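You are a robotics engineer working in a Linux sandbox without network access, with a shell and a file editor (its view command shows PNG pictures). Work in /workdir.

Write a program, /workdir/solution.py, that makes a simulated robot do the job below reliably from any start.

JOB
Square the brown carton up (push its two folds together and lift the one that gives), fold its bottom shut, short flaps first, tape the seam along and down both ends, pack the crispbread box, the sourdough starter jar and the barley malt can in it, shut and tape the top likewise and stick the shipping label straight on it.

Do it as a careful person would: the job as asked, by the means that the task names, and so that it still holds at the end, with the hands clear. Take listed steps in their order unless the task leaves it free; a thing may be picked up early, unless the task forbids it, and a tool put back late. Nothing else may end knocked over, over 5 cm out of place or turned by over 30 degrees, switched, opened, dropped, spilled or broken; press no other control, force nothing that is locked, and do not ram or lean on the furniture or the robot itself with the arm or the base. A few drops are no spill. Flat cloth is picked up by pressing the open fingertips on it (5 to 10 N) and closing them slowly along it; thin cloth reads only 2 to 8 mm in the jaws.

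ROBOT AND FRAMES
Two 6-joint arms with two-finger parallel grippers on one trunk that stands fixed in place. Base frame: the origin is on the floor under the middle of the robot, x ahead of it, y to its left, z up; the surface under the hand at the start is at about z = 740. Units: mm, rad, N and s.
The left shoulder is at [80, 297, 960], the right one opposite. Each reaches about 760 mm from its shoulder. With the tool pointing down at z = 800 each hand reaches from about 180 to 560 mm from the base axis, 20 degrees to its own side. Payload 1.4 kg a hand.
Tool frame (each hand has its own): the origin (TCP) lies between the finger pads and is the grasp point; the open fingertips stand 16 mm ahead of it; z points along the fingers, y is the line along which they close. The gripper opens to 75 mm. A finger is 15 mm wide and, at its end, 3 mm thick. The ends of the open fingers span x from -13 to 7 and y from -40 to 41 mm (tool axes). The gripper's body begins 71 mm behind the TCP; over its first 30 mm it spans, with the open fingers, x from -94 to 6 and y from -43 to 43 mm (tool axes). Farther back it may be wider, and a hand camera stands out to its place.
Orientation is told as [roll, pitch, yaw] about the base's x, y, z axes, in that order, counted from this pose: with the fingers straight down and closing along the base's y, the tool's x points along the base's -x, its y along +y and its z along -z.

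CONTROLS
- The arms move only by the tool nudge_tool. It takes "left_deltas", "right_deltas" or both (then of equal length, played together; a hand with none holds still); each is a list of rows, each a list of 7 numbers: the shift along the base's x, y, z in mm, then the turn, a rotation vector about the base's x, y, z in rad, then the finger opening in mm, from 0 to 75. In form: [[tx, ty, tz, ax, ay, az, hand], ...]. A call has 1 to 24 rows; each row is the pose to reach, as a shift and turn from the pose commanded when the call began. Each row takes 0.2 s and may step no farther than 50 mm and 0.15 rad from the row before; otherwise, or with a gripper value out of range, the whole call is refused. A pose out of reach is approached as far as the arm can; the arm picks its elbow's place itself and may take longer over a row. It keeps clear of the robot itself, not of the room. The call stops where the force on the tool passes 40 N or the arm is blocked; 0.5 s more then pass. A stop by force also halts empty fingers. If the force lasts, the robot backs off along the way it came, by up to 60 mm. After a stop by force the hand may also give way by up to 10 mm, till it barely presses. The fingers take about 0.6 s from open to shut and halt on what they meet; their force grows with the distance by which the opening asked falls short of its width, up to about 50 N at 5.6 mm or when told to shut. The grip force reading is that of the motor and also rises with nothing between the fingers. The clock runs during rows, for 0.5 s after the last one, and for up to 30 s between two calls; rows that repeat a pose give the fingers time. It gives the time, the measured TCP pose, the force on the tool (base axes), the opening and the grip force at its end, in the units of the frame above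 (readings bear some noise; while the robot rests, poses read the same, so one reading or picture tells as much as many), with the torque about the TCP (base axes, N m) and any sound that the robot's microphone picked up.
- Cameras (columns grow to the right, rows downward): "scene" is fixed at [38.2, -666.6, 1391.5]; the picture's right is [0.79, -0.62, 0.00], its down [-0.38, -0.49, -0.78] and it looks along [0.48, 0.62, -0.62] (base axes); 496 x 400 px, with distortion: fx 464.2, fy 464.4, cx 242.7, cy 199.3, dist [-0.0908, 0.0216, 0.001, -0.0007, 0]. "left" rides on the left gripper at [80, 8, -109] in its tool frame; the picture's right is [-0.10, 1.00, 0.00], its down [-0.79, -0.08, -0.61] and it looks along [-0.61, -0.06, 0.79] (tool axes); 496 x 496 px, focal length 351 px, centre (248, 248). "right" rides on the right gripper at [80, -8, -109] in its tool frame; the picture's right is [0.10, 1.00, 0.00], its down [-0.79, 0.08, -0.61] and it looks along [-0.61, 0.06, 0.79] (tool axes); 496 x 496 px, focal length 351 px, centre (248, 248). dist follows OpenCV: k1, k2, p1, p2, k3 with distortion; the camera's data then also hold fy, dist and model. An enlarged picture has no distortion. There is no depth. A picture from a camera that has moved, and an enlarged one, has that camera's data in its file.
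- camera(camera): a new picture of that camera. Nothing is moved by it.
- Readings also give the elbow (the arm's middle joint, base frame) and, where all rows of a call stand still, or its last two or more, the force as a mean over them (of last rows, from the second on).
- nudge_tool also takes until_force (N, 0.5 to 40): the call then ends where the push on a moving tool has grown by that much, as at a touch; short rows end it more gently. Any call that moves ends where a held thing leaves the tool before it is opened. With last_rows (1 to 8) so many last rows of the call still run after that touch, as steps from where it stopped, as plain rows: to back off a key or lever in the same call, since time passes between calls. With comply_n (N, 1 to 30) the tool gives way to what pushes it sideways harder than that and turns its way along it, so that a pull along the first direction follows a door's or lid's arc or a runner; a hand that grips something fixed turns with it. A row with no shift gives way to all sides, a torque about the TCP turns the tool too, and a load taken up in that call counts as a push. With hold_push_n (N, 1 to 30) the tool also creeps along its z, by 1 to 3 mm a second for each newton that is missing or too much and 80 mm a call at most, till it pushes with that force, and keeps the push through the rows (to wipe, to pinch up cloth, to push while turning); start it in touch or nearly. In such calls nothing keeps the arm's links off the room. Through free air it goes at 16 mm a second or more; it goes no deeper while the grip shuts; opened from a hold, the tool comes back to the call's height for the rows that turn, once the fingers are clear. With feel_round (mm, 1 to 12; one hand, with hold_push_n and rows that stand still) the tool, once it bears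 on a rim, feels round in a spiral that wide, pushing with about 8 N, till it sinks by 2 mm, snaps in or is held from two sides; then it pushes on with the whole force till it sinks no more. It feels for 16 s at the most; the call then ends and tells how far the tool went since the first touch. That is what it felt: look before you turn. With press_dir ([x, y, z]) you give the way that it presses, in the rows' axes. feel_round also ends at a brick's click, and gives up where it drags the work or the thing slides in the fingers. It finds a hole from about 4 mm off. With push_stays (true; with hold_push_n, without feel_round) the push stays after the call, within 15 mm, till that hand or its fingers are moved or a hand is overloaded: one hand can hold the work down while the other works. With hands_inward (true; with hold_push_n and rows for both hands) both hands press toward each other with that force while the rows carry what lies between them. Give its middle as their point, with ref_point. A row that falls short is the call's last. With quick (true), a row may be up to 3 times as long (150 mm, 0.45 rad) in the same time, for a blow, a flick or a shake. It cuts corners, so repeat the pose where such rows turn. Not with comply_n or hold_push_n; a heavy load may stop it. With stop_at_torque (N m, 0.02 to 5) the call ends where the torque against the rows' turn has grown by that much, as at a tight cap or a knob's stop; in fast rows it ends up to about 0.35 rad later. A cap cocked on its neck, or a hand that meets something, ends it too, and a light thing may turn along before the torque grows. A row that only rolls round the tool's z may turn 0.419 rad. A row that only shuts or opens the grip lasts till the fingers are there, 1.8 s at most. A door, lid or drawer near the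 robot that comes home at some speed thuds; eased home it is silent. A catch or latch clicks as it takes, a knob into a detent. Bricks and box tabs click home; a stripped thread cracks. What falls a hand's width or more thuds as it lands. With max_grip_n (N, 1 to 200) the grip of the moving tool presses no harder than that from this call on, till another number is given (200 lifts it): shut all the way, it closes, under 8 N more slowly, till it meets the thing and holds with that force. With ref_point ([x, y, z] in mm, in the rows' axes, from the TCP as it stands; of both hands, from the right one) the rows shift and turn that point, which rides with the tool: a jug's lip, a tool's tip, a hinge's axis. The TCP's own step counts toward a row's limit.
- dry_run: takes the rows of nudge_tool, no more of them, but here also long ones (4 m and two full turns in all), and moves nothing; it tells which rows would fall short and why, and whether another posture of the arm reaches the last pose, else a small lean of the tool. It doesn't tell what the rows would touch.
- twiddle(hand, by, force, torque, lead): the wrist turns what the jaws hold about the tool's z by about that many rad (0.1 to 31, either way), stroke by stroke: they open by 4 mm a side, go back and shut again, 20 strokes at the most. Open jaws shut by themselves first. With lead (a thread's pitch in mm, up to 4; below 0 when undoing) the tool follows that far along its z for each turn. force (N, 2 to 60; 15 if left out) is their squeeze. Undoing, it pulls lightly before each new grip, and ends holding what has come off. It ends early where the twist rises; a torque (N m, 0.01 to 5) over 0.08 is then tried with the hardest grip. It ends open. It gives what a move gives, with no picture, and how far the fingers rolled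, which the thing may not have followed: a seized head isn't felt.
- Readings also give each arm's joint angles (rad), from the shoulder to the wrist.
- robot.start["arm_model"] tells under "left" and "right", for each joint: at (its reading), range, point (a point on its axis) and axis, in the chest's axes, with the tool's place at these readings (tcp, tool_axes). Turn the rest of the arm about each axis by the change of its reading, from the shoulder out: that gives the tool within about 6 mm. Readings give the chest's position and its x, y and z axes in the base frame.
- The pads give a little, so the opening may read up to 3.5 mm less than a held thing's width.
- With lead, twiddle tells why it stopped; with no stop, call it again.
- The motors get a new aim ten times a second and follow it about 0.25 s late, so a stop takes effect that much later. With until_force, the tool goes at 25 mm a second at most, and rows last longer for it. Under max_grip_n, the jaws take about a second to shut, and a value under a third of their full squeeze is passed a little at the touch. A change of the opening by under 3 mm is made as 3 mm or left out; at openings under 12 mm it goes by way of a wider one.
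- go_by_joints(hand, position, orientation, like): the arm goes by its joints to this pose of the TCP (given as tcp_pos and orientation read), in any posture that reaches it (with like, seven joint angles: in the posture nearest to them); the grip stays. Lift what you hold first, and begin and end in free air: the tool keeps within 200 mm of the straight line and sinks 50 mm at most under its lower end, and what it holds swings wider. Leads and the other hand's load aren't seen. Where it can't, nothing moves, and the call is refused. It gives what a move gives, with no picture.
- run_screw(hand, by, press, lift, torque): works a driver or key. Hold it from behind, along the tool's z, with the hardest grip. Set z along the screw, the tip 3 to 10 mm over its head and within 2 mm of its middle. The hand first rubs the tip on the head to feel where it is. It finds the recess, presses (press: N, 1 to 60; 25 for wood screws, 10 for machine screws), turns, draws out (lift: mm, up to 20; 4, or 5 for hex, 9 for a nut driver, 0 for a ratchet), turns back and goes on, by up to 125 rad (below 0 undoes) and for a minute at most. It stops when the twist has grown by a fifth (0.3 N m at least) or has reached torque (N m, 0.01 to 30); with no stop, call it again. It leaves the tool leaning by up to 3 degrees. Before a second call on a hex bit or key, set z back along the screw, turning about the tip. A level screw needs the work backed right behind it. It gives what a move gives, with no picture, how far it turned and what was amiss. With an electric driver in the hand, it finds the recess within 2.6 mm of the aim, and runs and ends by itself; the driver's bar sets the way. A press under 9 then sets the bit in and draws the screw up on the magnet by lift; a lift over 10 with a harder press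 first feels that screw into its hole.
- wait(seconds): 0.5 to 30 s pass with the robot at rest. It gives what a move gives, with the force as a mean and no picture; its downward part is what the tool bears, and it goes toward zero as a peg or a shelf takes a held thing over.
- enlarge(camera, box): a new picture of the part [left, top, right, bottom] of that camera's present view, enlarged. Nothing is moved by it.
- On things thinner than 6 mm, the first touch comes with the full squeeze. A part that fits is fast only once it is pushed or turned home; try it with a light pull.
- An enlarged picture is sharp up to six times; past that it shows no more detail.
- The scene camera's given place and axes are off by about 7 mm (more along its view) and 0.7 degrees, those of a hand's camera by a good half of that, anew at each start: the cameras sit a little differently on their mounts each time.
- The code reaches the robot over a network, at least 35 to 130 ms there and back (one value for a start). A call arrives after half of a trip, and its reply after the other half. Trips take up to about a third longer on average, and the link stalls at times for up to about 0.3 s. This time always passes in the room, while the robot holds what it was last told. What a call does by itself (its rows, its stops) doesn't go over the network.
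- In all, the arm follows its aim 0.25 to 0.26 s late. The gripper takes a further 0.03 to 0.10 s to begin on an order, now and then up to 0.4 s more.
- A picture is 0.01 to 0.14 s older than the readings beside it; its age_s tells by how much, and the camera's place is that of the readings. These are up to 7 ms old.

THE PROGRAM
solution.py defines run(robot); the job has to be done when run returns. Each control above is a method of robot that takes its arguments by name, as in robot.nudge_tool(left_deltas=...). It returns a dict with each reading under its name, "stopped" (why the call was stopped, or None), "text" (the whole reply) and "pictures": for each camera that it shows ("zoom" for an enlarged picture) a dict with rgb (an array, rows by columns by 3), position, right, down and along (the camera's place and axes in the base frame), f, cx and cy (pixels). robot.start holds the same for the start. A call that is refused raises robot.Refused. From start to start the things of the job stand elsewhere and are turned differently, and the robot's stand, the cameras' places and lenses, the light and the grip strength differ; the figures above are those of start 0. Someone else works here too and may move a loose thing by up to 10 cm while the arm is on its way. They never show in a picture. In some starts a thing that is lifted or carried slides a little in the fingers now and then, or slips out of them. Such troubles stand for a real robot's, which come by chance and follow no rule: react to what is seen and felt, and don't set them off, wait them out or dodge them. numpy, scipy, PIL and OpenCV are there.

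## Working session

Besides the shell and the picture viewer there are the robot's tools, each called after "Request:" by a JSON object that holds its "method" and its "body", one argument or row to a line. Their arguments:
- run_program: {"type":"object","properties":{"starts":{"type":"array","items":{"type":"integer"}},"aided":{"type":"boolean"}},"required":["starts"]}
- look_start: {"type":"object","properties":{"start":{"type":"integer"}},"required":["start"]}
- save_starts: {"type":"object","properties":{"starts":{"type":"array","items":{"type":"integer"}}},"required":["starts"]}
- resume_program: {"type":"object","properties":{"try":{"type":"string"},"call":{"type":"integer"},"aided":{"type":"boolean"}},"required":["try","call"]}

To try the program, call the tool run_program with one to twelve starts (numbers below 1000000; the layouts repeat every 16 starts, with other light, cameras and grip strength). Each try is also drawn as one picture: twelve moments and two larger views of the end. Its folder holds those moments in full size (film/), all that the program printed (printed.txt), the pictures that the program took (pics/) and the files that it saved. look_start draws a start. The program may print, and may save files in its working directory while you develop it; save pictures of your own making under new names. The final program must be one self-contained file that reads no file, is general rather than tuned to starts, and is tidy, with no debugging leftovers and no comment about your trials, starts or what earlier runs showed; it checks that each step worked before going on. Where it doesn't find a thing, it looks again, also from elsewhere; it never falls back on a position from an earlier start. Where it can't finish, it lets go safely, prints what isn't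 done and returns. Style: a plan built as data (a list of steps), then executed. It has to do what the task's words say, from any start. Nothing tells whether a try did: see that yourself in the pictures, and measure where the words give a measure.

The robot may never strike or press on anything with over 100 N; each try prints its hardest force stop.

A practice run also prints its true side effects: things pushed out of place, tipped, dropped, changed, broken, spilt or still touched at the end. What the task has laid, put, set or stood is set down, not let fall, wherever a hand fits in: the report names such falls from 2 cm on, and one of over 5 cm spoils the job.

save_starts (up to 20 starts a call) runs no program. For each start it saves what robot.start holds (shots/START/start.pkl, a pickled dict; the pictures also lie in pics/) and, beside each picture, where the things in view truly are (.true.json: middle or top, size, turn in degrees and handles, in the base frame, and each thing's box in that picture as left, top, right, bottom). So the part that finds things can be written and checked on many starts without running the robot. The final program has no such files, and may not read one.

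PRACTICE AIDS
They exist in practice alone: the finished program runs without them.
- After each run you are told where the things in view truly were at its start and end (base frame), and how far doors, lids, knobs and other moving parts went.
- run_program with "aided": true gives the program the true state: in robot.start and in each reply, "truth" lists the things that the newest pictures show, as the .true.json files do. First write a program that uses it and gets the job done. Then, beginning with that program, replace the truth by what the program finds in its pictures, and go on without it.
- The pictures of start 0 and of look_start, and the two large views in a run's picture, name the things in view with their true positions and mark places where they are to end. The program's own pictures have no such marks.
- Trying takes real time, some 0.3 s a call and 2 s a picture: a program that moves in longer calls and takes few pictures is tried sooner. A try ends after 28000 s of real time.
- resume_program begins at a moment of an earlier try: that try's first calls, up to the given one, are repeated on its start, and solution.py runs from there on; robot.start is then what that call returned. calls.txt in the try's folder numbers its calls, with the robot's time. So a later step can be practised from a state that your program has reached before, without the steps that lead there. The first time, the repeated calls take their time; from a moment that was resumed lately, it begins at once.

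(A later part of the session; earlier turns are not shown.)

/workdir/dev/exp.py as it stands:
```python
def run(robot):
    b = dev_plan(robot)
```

```bash
cd /workdir; wc -l src/*.py dev/tail.py dev/exp.py; ls runs | tail -8
```

```text
   243 src/10_geometry.py
   374 src/20_arms.py
   297 src/30_vision.py
   167 src/40_things.py
   222 src/50_bench.py
   116 src/60_goods.py
   205 src/70_carton.py
   132 src/75_flaps.py
   120 src/80_tape.py
    38 src/85_pack.py
    96 src/87_label.py
    28 src/90_plan.py
   162 dev/tail.py
     2 dev/exp.py
  2202 total
079_start4
080_start4
081_start4
082_start4
083_start0
083_start1
083_start2
083_start3
```

```bash
cd /workdir; cat src/75_flaps.py; cat src/90_plan.py
```

```text
# ---------------------------------------------------------------- folding the flaps

# How far a flap is folded in, how far from its hinge it is pushed, and how hard.
LONG_FOLD = ((3, 66, 3), (15, 65, 5.5), (30, 63, 6), (45, 60, 6.5), (60, 56, 7.5), (75, 52, 9), (91, 50, 13))
SHORT_FOLD = ((10, 58, 3), (30, 57, 4), (50, 56, 4.5), (70, 55, 5), (90, 55, 5.5), (107, 55, 5.5))
LONG_REST, SHORT_REST = 49.0, 95.0


def on_flap(hinge, R, fold, radius, force=0.0, out=0.0, gap=0, local=TIP, pace=8, rest=0):
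    """The Way that has a fingertip on the outside of a flap, or `out` from it."""
    outward = vec(-cos(fold), 0, sin(fold))
    point = hinge(radius * vec(sin(fold), 0, cos(fold)) + (CARD / 2 + 3 + out) * outward)
    return Way(placed(point, R, local), gap, -force * hinge.R @ outward, local, pace, rest)


def pinching(carton, wall, yaw):
    """Ways in which one finger folds a short flap in, the jaws press it back against its wall, and they leave it."""
    hinge = carton.hinge(carton.upper_end, wall)
    yaw += wrap(bearing(hinge.R[:, 1]) - yaw, 180)
    hinge, R = hinge.shifted(-25 * heading(yaw)), down(yaw, 10)
    inner = np.sign(R[:, 1] @ hinge.R[:, 0]) * Y

    def way(fold, radius=55, force=0.0, gap=62, lean=10, **more):
        return on_flap(hinge, down(yaw, lean), fold, radius, force, gap=gap, local=TIP + (gap / 2 + 1.5) * inner, **more)

    folding = [way(0, 100, out=20, lean=20), way(0, 60, out=12, pace=15)] + [way(*station) for station in SHORT_FOLD]
    pressing = [way(124, force=5, gap=58), way(140, force=3.5, gap=48), way(155, force=2, gap=38), way(167, gap=26),
                Way(placed(hinge((3.5, 0, -52)), R), 0, pace=8, rest=3)]
    leaving = [way(167, gap=26, rest=1), way(155, gap=38), way(140, gap=50), way(124), way(100), way(90, out=90, lean=20, pace=25)]
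    return folding, pressing, leaving


def together(**ways):
    """Stages out of a list of Ways for each hand."""
    return [dict(zip(ways, stage)) for stage in zip(*ways.values())]


def with_flaps(carton, angle, walls):
    twin = carton.posed().doubting()
    twin.flaps[carton.upper_end, list(walls)] = angle
    return twin


def fold_short_flaps(bench):
    """Both hands crease the short flaps so far that they stay down."""
    arms = bench.arms

    def stages(carton, part):
        return together(**{hand: pinching(carton, carton.facing(s * Y), 0)[part] for hand, s in SIDE.items()})

    arms.run(*approach(bench, lambda carton: stages(carton, 0))[1:])
    arms.run(*stages(bench.carton, 1), letting_go=True, max_grip_n=20)
    pinched = [arms.opening(hand) for hand in HANDS]
    arms.run(*stages(bench.carton, 2), letting_go=True)
    bench.inspect(with_flaps(bench.carton, SHORT_REST, (1, 3)).doubting(fold=5))


def on_long_flap(carton, hand, fold, radius, force=0.0, side=None, **more):
    """The Way that has a closed fingertip on the long flap of the hand's own side."""
    hinge = carton.hinge(carton.upper_end, carton.facing(SIDE[hand] * heading(SEAM + 90)))
    side = np.interp(fold, (45, 90), (8, 25)) if side is None else side
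    R = down(SEAM, {'left': 27, 'right': 42}[hand], -SIDE[hand] * side)
    return on_flap(hinge.shifted(-25 * heading(SEAM)), R, fold, radius, force, **more)


def long_folding(carton, hand):
    """Ways that fold that flap down."""
    return [on_long_flap(carton, hand, 0, 75, out=25), on_long_flap(carton, hand, 0, 66, out=8, pace=12),
            *[on_long_flap(carton, hand, *station) for station in LONG_FOLD]]


def bracing(pin, pushes):
    """Ways in which a fingertip that pins the carton down also takes up a share of the other hand's pushes."""
    return [Way(pin.pose, pin.gap, pin.force - 0.5 * level(push.force, 0), pin.at) for push in pushes]


def fold_second_long_flap(bench):
    """The right fingertip keeps its flap and the carton down while the left one folds; then both leave."""
    carton = bench.carton
    pushes = long_folding(carton, 'left')
    bench.arms.run(*together(left=pushes, right=bracing(on_long_flap(carton, 'right', 91, 50, 16), pushes))[1:])
    bench.arms.run(*[{hand: on_long_flap(carton, hand, fold, radius, force, 25, out=out) for hand in HANDS}
                     for fold, radius, force, out in ((88, 50, 6, 0), (70, 50, 3, 0), (55, 52, 0, 0), (45, 55, 0, 10), (35, 65, 0, 40))])
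    carton = with_flaps(carton, LONG_REST, (0, 2))
    bench.inspect(carton.doubting(fold=3, flaps=[(carton.upper_end, wall) for wall in (0, 2)]))


def fold_long_flaps(bench):
    """One after the other; for the first, the left fingertip backs the carton low on its own flap."""
    def stages(carton):
        stops = [on_long_flap(carton, 'left', 0, 75, 0, 33, out=25), on_long_flap(carton, 'left', 0, 30, 0, 33, out=8, pace=12)]
        stops += [on_long_flap(carton, 'left', 2, 30, force * cos(fold), 33) for fold, _, force in LONG_FOLD]
        return together(left=stops, right=long_folding(carton, 'right'))

    bench.arms.run(*approach(bench, stages)[1:], {'left': on_long_flap(bench.carton, 'left', 0, 35, 0, 33, out=12)})
    fold_second_long_flap(bench)


def on_far_flap(carton, fold, radius=55, force=0.0, lean=26, **more):
    """The Way that has a left fingertip on the far short flap, left of where the right long flap lands."""
    hinge = carton.hinge(TOP, carton.facing(heading(SEAM))).shifted(15 * heading(SEAM + 90))
    return on_flap(hinge, down(SEAM - 90, lean, 8), fold, radius, force, gap=70, local=TIP - 36.5 * Y, **more)


def fold_top_flaps(bench):
    """The goods leave room to crease only the near short flap; the left hand keeps the far one down for the long flap."""
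    arms = bench.arms

    def near(carton):
        return pinching(carton, carton.facing(-heading(SEAM)), SEAM + 90)

    def folding(carton):
        far = [on_far_flap(carton, 0, 100, lean=35, out=20), on_far_flap(carton, 0, 60, out=12, pace=15)]
        return together(right=near(carton)[0], left=far + [on_far_flap(carton, *station) for station in SHORT_FOLD])

    arms.run(*approach(bench, folding)[1:])
    carton = bench.carton
    pin = on_far_flap(carton, 100, 55, 22)
    arms.run({'left': pin})
    arms.run(*together(right=near(carton)[1]), letting_go=True, max_grip_n=20)
    arms.run(*together(right=near(carton)[2]), letting_go=True)
    carton = bench.put(with_flaps(carton, 100, (1, 3)))
    ways = long_folding(carton, 'right')
    bench.go({'right': ways[0]})
    arms.run(*together(right=ways, left=bracing(pin, ways))[1:-2])
    arms.run({'left': Way(pin.pose)}, {'left': Way(pin.pose.shifted(60 * heading(SEAM + 20) + 75 * Z), pace=15)})
    arms.run(*together(right=ways[-2:]))
    carton = bench.put(with_flaps(carton, 90, [carton.facing(heading(SEAM - 90))]))
    bench.go({'left': long_folding(carton, 'left')[0]})
    fold_second_long_flap(bench)


# ---------------------------------------------------------------- the plan

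PLAN = [
    ('find the things', survey, {}),
    ('clear a place for the carton', clear_place, {}),
    ('lay the carton ready', lay_ready, {}),
    ('square the carton up', square_up, {}),
    ('stand it bottom up', tumble, dict(axis=X, angle=90, offset=-38)),
    ('fold the short bottom flaps', fold_short_flaps, {}),
    ('turn it for the tape gun', swivel, dict(seam=SEAM)),
    ('fold the long bottom flaps', fold_long_flaps, {}),
    ('fetch the tape gun', fetch_gun, {}),
    ('tape the bottom', tape, {}),
    ('put the tape gun back', put_gun_back, {}),
    ('stand the carton upright', tumble, dict(axis=Z, angle=180, offset=45)),
    ('turn it for packing', swivel, dict(seam=SEAM)),
    ('pack the jar', pack, dict(good=JAR, hand='right', lean=42, entry=(69, 5, 0), place=(80, 45), tilt=12)),
    ('pack the can', pack, dict(good=CAN, hand='right', lean=37, entry=(69, -24, 0), place=(56, -20))),
    ('pack the crispbread', pack, dict(good=CRISPBREAD, hand='left', lean=16, shift=-33, entry=(-18, 0, -90), place=(-4, 0))),
    ('fold the top flaps', fold_top_flaps, {}),
    ('fetch the tape gun again', fetch_gun, {}),
    ('tape the top', tape, {}),
    ('put the tape gun back again', put_gun_back, {}),
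    ('stick the label on', stick_label, {}),
    ('press the label down', press_label, {}),
]
```

```bash
cd /workdir; cat src/20_arms.py
```

```text
# ---------------------------------------------------------------- moving the arms

STIFFNESS = vec(80, 80, 80, 10, 10, 10)
FRICTION = vec(6.5, 11, 17.5, 21.5, 19.5, 15.5) / 1000
LOAD_FRICTION = vec(0, 1.7, 0, 0, 0, 0) / 1000
SAG = vec(0, 0.55, 0.45, 0, 0, 0) / 1000
FLEX = vec(0, 0.8, 0.6, 5, 9, 9) / 1000
PLAY = vec(3, 0.8, 0.6, 2.1, 3, 2.5) / 1000
NO_FORCE = np.zeros(3)
# Unknown errors. For each arm: six joint zeros, its foot's shift and turn, its camera's shift and turn.
ERROR_SLOT = {'left': slice(0, 18), 'right': slice(18, 36), 'scene': slice(36, 42)}
ERROR_SIZE = np.r_[2 * [0.015, 0.015, 0.015, 0.05, 0.035, 0.04, 2, 2, 2, 0.004, 0.004, 0.001,
                        3, 3, 3, 0.006, 0.006, 0.006], 5, 5, 5, 0.008, 0.008, 0.008]


def first_errors():
    """The errors to start from and their covariance; the joint zeros cancel at the middle of the work space."""
    errors, mixing = np.zeros(len(ERROR_SIZE)), np.eye(len(ERROR_SIZE))
    for hand in HANDS:
        at = ERROR_SLOT[hand].start
        errors[at + 8], errors[at + 10] = -3.0, -0.015
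        middle = joints_for(hand, Pose((375, 250 * SIDE[hand], 900), DOWN))[0]
        mixing[at + 6:at + 9, at:at + 6] = -jacobian(hand, middle)[:3]
    return errors, mixing @ np.diag(ERROR_SIZE ** 2) @ mixing.T


def displaced(pose, error):
    return Pose(pose.p + error[:3], from_rotvec(error[3:]) @ pose.R)


def footing(hand, errors):
    """How the whole arm is displaced."""
    return displaced(Pose(FOOT[hand]), errors[ERROR_SLOT[hand]][6:12]) * Pose(-FOOT[hand])


def true_tool(hand, q, errors):
    return footing(hand, errors) * tool_at(hand, q + errors[ERROR_SLOT[hand]][:6])


class Trouble(Exception):
    """A step has not worked."""


class Way:
    """A pose that a hand passes, with its finger gap there and the force that it gives at the tool point `at`."""

    def __init__(self, pose, gap=None, force=NO_FORCE, at=TIP, pace=35.0, rest=0):
        self.pose, self.gap, self.force, self.at, self.pace, self.rest = pose, gap, force, at, pace, rest

    def toward(self, other, share, gap):
        weights = vec((1 - share) * norm(self.force), share * norm(other.force)) + 1e-9
        return Way(self.pose.toward(other.pose, share), gap, self.force + share * (other.force - self.force),
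                   weights @ [self.at, other.at] / weights.sum())


class Load:
    """What a hand carries: its weight, its middle of mass and balls that cover it, in tool axes."""

    def __init__(self, weight=0.0, middle=NO_FORCE, balls=()):
        self.weight, self.middle, self.balls = weight, middle, np.reshape(balls, (-1, 4))


class Arms:
    """Moves both hands to true poses, allowing for the joints' errors, friction and give."""

    def __init__(self, robot):
        self.robot = robot
        self.reply = robot.start
        self.errors, self.doubt = first_errors()
        self.load = {hand: Load() for hand in HANDS}
        self.gap = {hand: float(np.clip(self.reply[hand + '_finger_gap'], 0, 75)) for hand in HANDS}
        self.sent, self.goal, self.drag, self.trim = {}, {}, {}, {}
        self.adrift = set()
        self.heard = ''
        for hand in HANDS:
            self.take_stock(hand)

    def take_stock(self, hand):
        """The hand is commanded to where it is."""
        self.sent[hand] = self.reading(hand)
        self.drag[hand], self.trim[hand] = np.zeros(6), np.zeros(6)
        self.goal[hand] = Way(self.sent[hand])
        self.goal[hand] = Way(self.pose(hand))

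    def call(self, control, **arguments):
        reply = getattr(self.robot, control)(**arguments)
        if 'left_tcp_pos' in reply:
            self.reply = reply
        if control not in ('camera', 'enlarge'):
            self.heard += ' '.join(re.findall(r'heard: (.*)', reply['text'])) + ' '
        return reply

    def reading(self, hand):
        angles = Rotation.from_euler('xyz', self.reply[hand + '_orientation'])
        return Pose(self.reply[hand + '_tcp_pos'], angles.as_matrix() @ DOWN)

    def opening(self, hand):
        return self.reply[hand + '_finger_gap']

    def force(self, hand):
        return np.array(self.reply[hand + '_wrist_force'], float)

    def effort(self, hand, q, way):
        """Joint torques for the load and the push."""
        load = self.load[hand]
        return joint_torques(hand, q, load.weight * Z, load.middle) + joint_torques(hand, q, way.force, way.at)

    def give(self, hand, way):
        """How far the command has to lie beyond the pose for the load and the push."""
        q = joints_for(hand, way.pose)[0]
        return jacobian(hand, q)[:3] @ (self.effort(hand, q, way) / STIFFNESS)

    def bent_joints(self, hand):
        """The joint angles as read, with the links' bend but without the zeros' errors."""
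        q = joints_for(hand, self.reading(hand))[0]
        return q - FLEX * (own_weight(hand, q) + self.effort(hand, q, self.goal[hand])) - PLAY * self.drag[hand]

    def pose(self, hand):
        return true_tool(hand, self.bent_joints(hand), self.errors)

    def joints(self, hand, pose):
        return joints_for(hand, footing(hand, self.errors).inv() * pose)

    def tip(self, hand):
        return self.pose(hand)(TIP)

    def aim(self, hand):
        return self.goal[hand].pose

    def on_tool(self, hand, gap=None):
        gap = max(self.gap[hand], self.opening(hand)) if gap is None else gap
        return np.vstack([hand_balls(hand, gap), self.load[hand].balls])

    def command_for(self, hand, q, way, drag):
        effort, weight = self.effort(hand, q, way), own_weight(hand, q)
        q = (q - self.errors[ERROR_SLOT[hand]][:6] + self.trim[hand] + FLEX * (weight + effort) + SAG * weight
             + effort / STIFFNESS + drag * (FRICTION + LOAD_FRICTION * np.abs(weight + effort) + PLAY))
        return np.clip(q, JOINT_RANGE[:, 0] + 0.01, JOINT_RANGE[:, 1] - 0.01)

    def spread(self, stages):
        """Cuts stages (each a dict of hand: Way) into short steps."""
        last, gaps, steps = dict(self.goal), dict(self.gap), []
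        for stage in stages:
            count = 1
            for hand, way in stage.items():
                shift, angle = last[hand].pose.gap_to(way.pose)
                push = norm(self.give(hand, way) - self.give(hand, Way(way.pose, None, last[hand].force, last[hand].at)))
                count = max(count, math.ceil(max(shift / way.pace, angle / min(0.13, 0.04 + way.pace / 400), push / 22) - 0.01))
                gaps[hand] = gaps[hand] if way.gap is None else way.gap
            for i in range(count + max(way.rest for way in stage.values())):
                share = min(1.0, (i + 1) / count)
                steps.append({hand: last[hand].toward(way, share, gaps[hand]) for hand, way in stage.items()})
            last.update(stage)
        return steps

    def first_of(self, steps):
        """As many steps as one call takes: a push that grows much within a call would count as a blocked arm."""
        before = {hand: self.give(hand, self.goal[hand]) for hand in HANDS}
        for count, step in enumerate(steps[1:24], 1):
            if any(norm(self.give(hand, way) - before[hand]) > 45 for hand, way in step.items()):
                return steps[:count]
        return steps[:24]

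    def rows_for(self, steps):
        """For each row and each hand that it moves: the pose to command, the Way and the joints' drag."""
        sent, drag, rows = dict(self.sent), dict(self.drag), []
        joints = {hand: self.joints(hand, self.aim(hand))[0] for hand in HANDS}
        for number, step in enumerate(steps):
            wanted, count = {}, 1
            for hand, way in step.items():
                q, room = self.joints(hand, way.pose)
                if room < -0.2:
                    raise Trouble(f'the {hand} hand cannot reach {way.pose.p.round()}')
                drag[hand] = np.clip(drag[hand] + (q - joints[hand]) / 0.002, -1, 1)
                joints[hand] = q
                wanted[hand] = tool_at(hand, self.command_for(hand, q, way, drag[hand]))
                shift, angle = sent[hand].gap_to(wanted[hand])
                count = max(count, math.ceil(max(shift / 49, angle / 0.147)))
            rows += [(number, {hand: (sent[hand].toward(wanted[hand], (i + 1) / count), step[hand], drag[hand])
                               for hand in step}) for i in range(count)]
            sent.update(wanted)
        return rows

    def deltas(self, hand, rows):
        """The hand's rows for the robot, and its state after each of them."""
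        sent, way = self.sent[hand], self.goal[hand]
        states = [(sent, Way(way.pose, self.gap[hand], way.force, way.at), self.drag[hand])]
        for _, row in rows:
            states.append(row.get(hand, states[-1]))
        return [[*map(float, pose.p - sent.p), *map(float, rotvec(pose.R @ sent.R.T)), float(way.gap)]
                for pose, way, _ in states[1:]], states

    def run(self, *stages, letting_go=False, **options):
        """Takes the hands through the stages. With letting_go it goes on when something leaves the fingers."""
        steps, shortfalls = self.spread(stages), 0
        while steps:
            rows = self.rows_for(self.first_of(steps))
            while len(rows) > 24:
                rows = [row for row in rows if row[0] < rows[24][0]] or rows[:24]
            moves = {hand: self.deltas(hand, rows) for hand in HANDS if any(hand in row for _, row in rows)}
            reply = self.call('nudge_tool', **{hand + '_deltas': move[0] for hand, move in moves.items()}, **options)
            short = {hand: (int(row), float(by)) for hand, row, by in
                     re.findall(r'(\w+) hand out of reach.*?row (\d+).*?short by ([\d.]+)', reply['text'])}
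            last = [int(row) for row in re.findall(r'row (\d+)', reply['stopped'] or '')]
            last = min(last + [row for row, _ in short.values()] + [len(rows)])
            for hand, (_, states) in moves.items():
                self.sent[hand], self.goal[hand], self.drag[hand] = states[last]
                self.gap[hand] = self.goal[hand].gap
                if reply['stopped']:
                    self.take_stock(hand)
                elif hand in short:
                    step = states[last - 1][0].gap_to(self.sent[hand])[0]
                    self.sent[hand] = self.sent[hand].toward(states[last - 1][0], short[hand][1] / max(step, short[hand][1], 1))
                    self.adrift.add(hand)
            if reply['stopped'] and not (letting_go and 'left the tool' in reply['stopped']):
                self.adrift.update(moves)
                raise Trouble(reply['stopped'].split(';')[0])
            shortfalls += bool(short)
            if shortfalls > 6:
                raise Trouble('the arms cannot go that way')
            steps = steps[rows[last - 1][0] + 1:]

    def grip(self, hand, gap, **options):
        way = self.goal[hand]
        self.run({hand: Way(way.pose, gap, way.force, way.at, rest=2)}, letting_go=True, **options)

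    def settle(self, *hands):
        """In free air: takes out the error that the joints' friction has left."""
        for _ in range(2):
            hands = [hand for hand in hands if norm(self.tip(hand) - self.aim(hand)(TIP)) > 2]
            for hand in hands:
                miss = self.joints(hand, self.aim(hand))[0] - self.joints(hand, self.pose(hand))[0]
                miss = np.where(np.abs(miss) > 0.0025, miss, 0).clip(-0.02, 0.02)
                self.trim[hand] = self.trim[hand] + np.where(miss * self.drag[hand] < 0, miss / 2, miss)
                self.drag[hand] = np.where(miss, np.sign(miss), self.drag[hand])
            if hands:
                self.run({hand: Way(self.aim(hand), rest=1) for hand in hands})

    def regain(self):
        """In free air: makes sure again of the commanded pose after rows that fell short."""
        for hand in sorted(self.adrift):
            self.take_stock(hand)
            pose = self.sent[hand]
            try:
                self.call('go_by_joints', hand=hand, position=list(map(float, pose.p)),
                          orientation=list(map(float, Rotation.from_matrix(pose.R @ DOWN).as_euler('xyz'))),
                          like=list(map(float, self.reply[hand + '_joint angles'])))
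            except self.robot.Refused:
                continue
            self.adrift.discard(hand)


# ---------------------------------------------------------------- free ways through the room

BODY = [(Pose((45, 0, 780)), vec(115, 425, 88)), (Pose((30, 0, 880)), vec(70, 400, 25))] \
    + [(Pose(FOOT[hand]), vec(62, 62, 60)) for hand in HANDS]
HOME = {hand: Pose((235, 325 * SIDE[hand], 965), down(-12 * SIDE[hand], 3)) for hand in HANDS}


def block(pose, low, high):
    """A box as its middle's pose and its half sizes."""
    return pose * Pose((vec(*low) + high) / 2), (vec(*high) - low) / 2


def off_block(middles, radii, pose, half):
    out = np.abs(pose.inv()(middles)) - half
    return (np.linalg.norm(np.maximum(out, 0), axis=-1) + np.minimum(out.max(-1), 0) - radii).min(-1)


def off_balls(middles, radii, others, other_radii):
    apart = np.linalg.norm(middles[..., :, None, :] - others[..., None, :, :], axis=-1)
    return (apart - radii[:, None] - other_radii).min((-1, -2))


def joint_line(stations):
    """Joint angles in small steps through the stations."""
    line = [stations[0]]
    for start, end in zip(stations, stations[1:]):
        count = max(1, math.ceil(np.max(np.abs(end - start) / vec(0.07, 0.07, 0.07, 0.1, 0.1, 0.12))))
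        line += [start + (end - start) * (i + 1) / count for i in range(count)]
    return np.array(line)


class Router:
    """Finds ways for the hands that keep clear of the blocks, the robot's body and each other."""

    MARGIN = 22.0
    ARM_MARGIN = 18.0

    def __init__(self, arms, blocks):
        self.arms, self.blocks = arms, blocks

    def clearance(self, hand, q, other=None, gap=None):
        """Free distance (mm) at joint angles q; `other` are the other arm's."""
        on_tool = self.arms.on_tool(hand, gap)
        middles, radii = arm_balls(hand, q, on_tool)
        n = len(on_tool)
        free = [off_block(middles, radii, *b) for b in self.blocks]
        free += [off_block(middles[..., :n, :], radii[:n], *b) for b in BODY]
        free.append(off_balls(middles[..., :n, :], radii[:n], middles[..., n:n + 7, :], radii[n:n + 7]))
        if other is not None:
            others = arm_balls(OTHER[hand], other, self.arms.on_tool(OTHER[hand]))
            free.append(off_balls(middles, radii, *others) - self.ARM_MARGIN)
        return np.min(free, 0)

    def between(self, joints):
        """Free distance (mm) between the two arms at these joint angles."""
        return off_balls(*[part for hand, q in joints.items() for part in arm_balls(hand, q, self.arms.on_tool(hand))])

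    def shortfall(self, hand, line, other):
        """By how much a line comes nearer to things than the margin, or than its own ends do."""
        free = self.clearance(hand, line, other)
        tips = arm_chain(hand, line)[2]
        wanted = np.full(len(line), self.MARGIN)
        for end in (0, -1):
            wanted = np.minimum(wanted, free[end] - 2 + 0.2 * np.linalg.norm(tips - tips[end], axis=1))
        return float(np.max(wanted - free))

    def line(self, hand, start, end, other=None):
        def raised(q, height):
            pose = tool_at(hand, q)
            for shift in (height * Z, height * Z - 0.3 * height * pose.R[:, 2], -height * pose.R[:, 2]):
                lifted, room = joints_for(hand, pose.shifted(shift))
                if room > 0.03:
                    return lifted
            return np.clip(q - vec(0, height / 400, 0, 0, 0, 0), *JOINT_RANGE.T)

        firsts = [[]] + [[raised(start, height)] for height in (50, 110, 180)]
        lasts = [[]] + [[raised(end, height)] for height in (50, 110, 180)]
        dice = np.random.default_rng(0)
        middles = [[], [joints_for(hand, HOME[hand])[0]]]
        middles += [[np.clip((start + end) / 2 - vec(0, 0.2, 0, 0, 0, 0) + dice.normal(0, 0.35, 6),
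                             JOINT_RANGE[:, 0] + 0.1, JOINT_RANGE[:, 1] - 0.1)] for _ in range(25)]
        lines = sorted((joint_line([start] + a + b + c + [end]) for a in firsts for b in middles for c in lasts),
                       key=len)
        best = None
        for line in lines:
            short = self.shortfall(hand, line, other)
            if best is None or short < best[0]:
                best = short, line
            if short <= 0:
                break
        return best

    def stages(self, targets, pace):
        """Stages that bring the hands to their target poses: together if that is safe, else in turn."""
        starts = {hand: joints_for(hand, self.arms.aim(hand))[0] for hand in HANDS}
        ends = {hand: joints_for(hand, pose)[0] for hand, pose in targets.items()}
        for hand, pose in targets.items():
            if joints_for(hand, pose)[1] < -0.1:
                raise Trouble(f'the {hand} hand cannot reach {pose.p.round()}')
        plans = []
        if len(targets) == 2:
            lines = {hand: self.line(hand, starts[hand], ends[hand])[1] for hand in HANDS}
            shares = np.linspace(0, 1, max(len(line) for line in lines.values()))
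            lines = {hand: np.column_stack([np.interp(shares, np.linspace(0, 1, len(line)), q) for q in line.T])
                     for hand, line in lines.items()}
            plans.append((max(self.shortfall(hand, lines[hand], lines[OTHER[hand]]) for hand in HANDS),
                          [{hand: lines[hand][i] for hand in HANDS} for i in range(1, len(shares))]))
        for order in itertools.permutations(targets):
            if not plans or min(short for short, _ in plans) > 0:
                now, worst, plan = dict(starts), -math.inf, []
                for hand in order:
                    if plan:
                        worst = max(worst, min(self.between(starts), self.between(ends), 40.0) - self.between(now))
                    short, line = self.line(hand, starts[hand], ends[hand], now[OTHER[hand]])
                    now[hand], worst, plan = ends[hand], max(worst, short), plan + [{hand: q} for q in line[1:]]
                plans.append((worst, plan))
        short, plan = min(plans, key=lambda p: p[0])
        if short > self.MARGIN:
            raise Trouble('there is no free way for the hands')
        return [{hand: Way(tool_at(hand, q), pace=pace) for hand, q in step.items()} for step in plan]
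```

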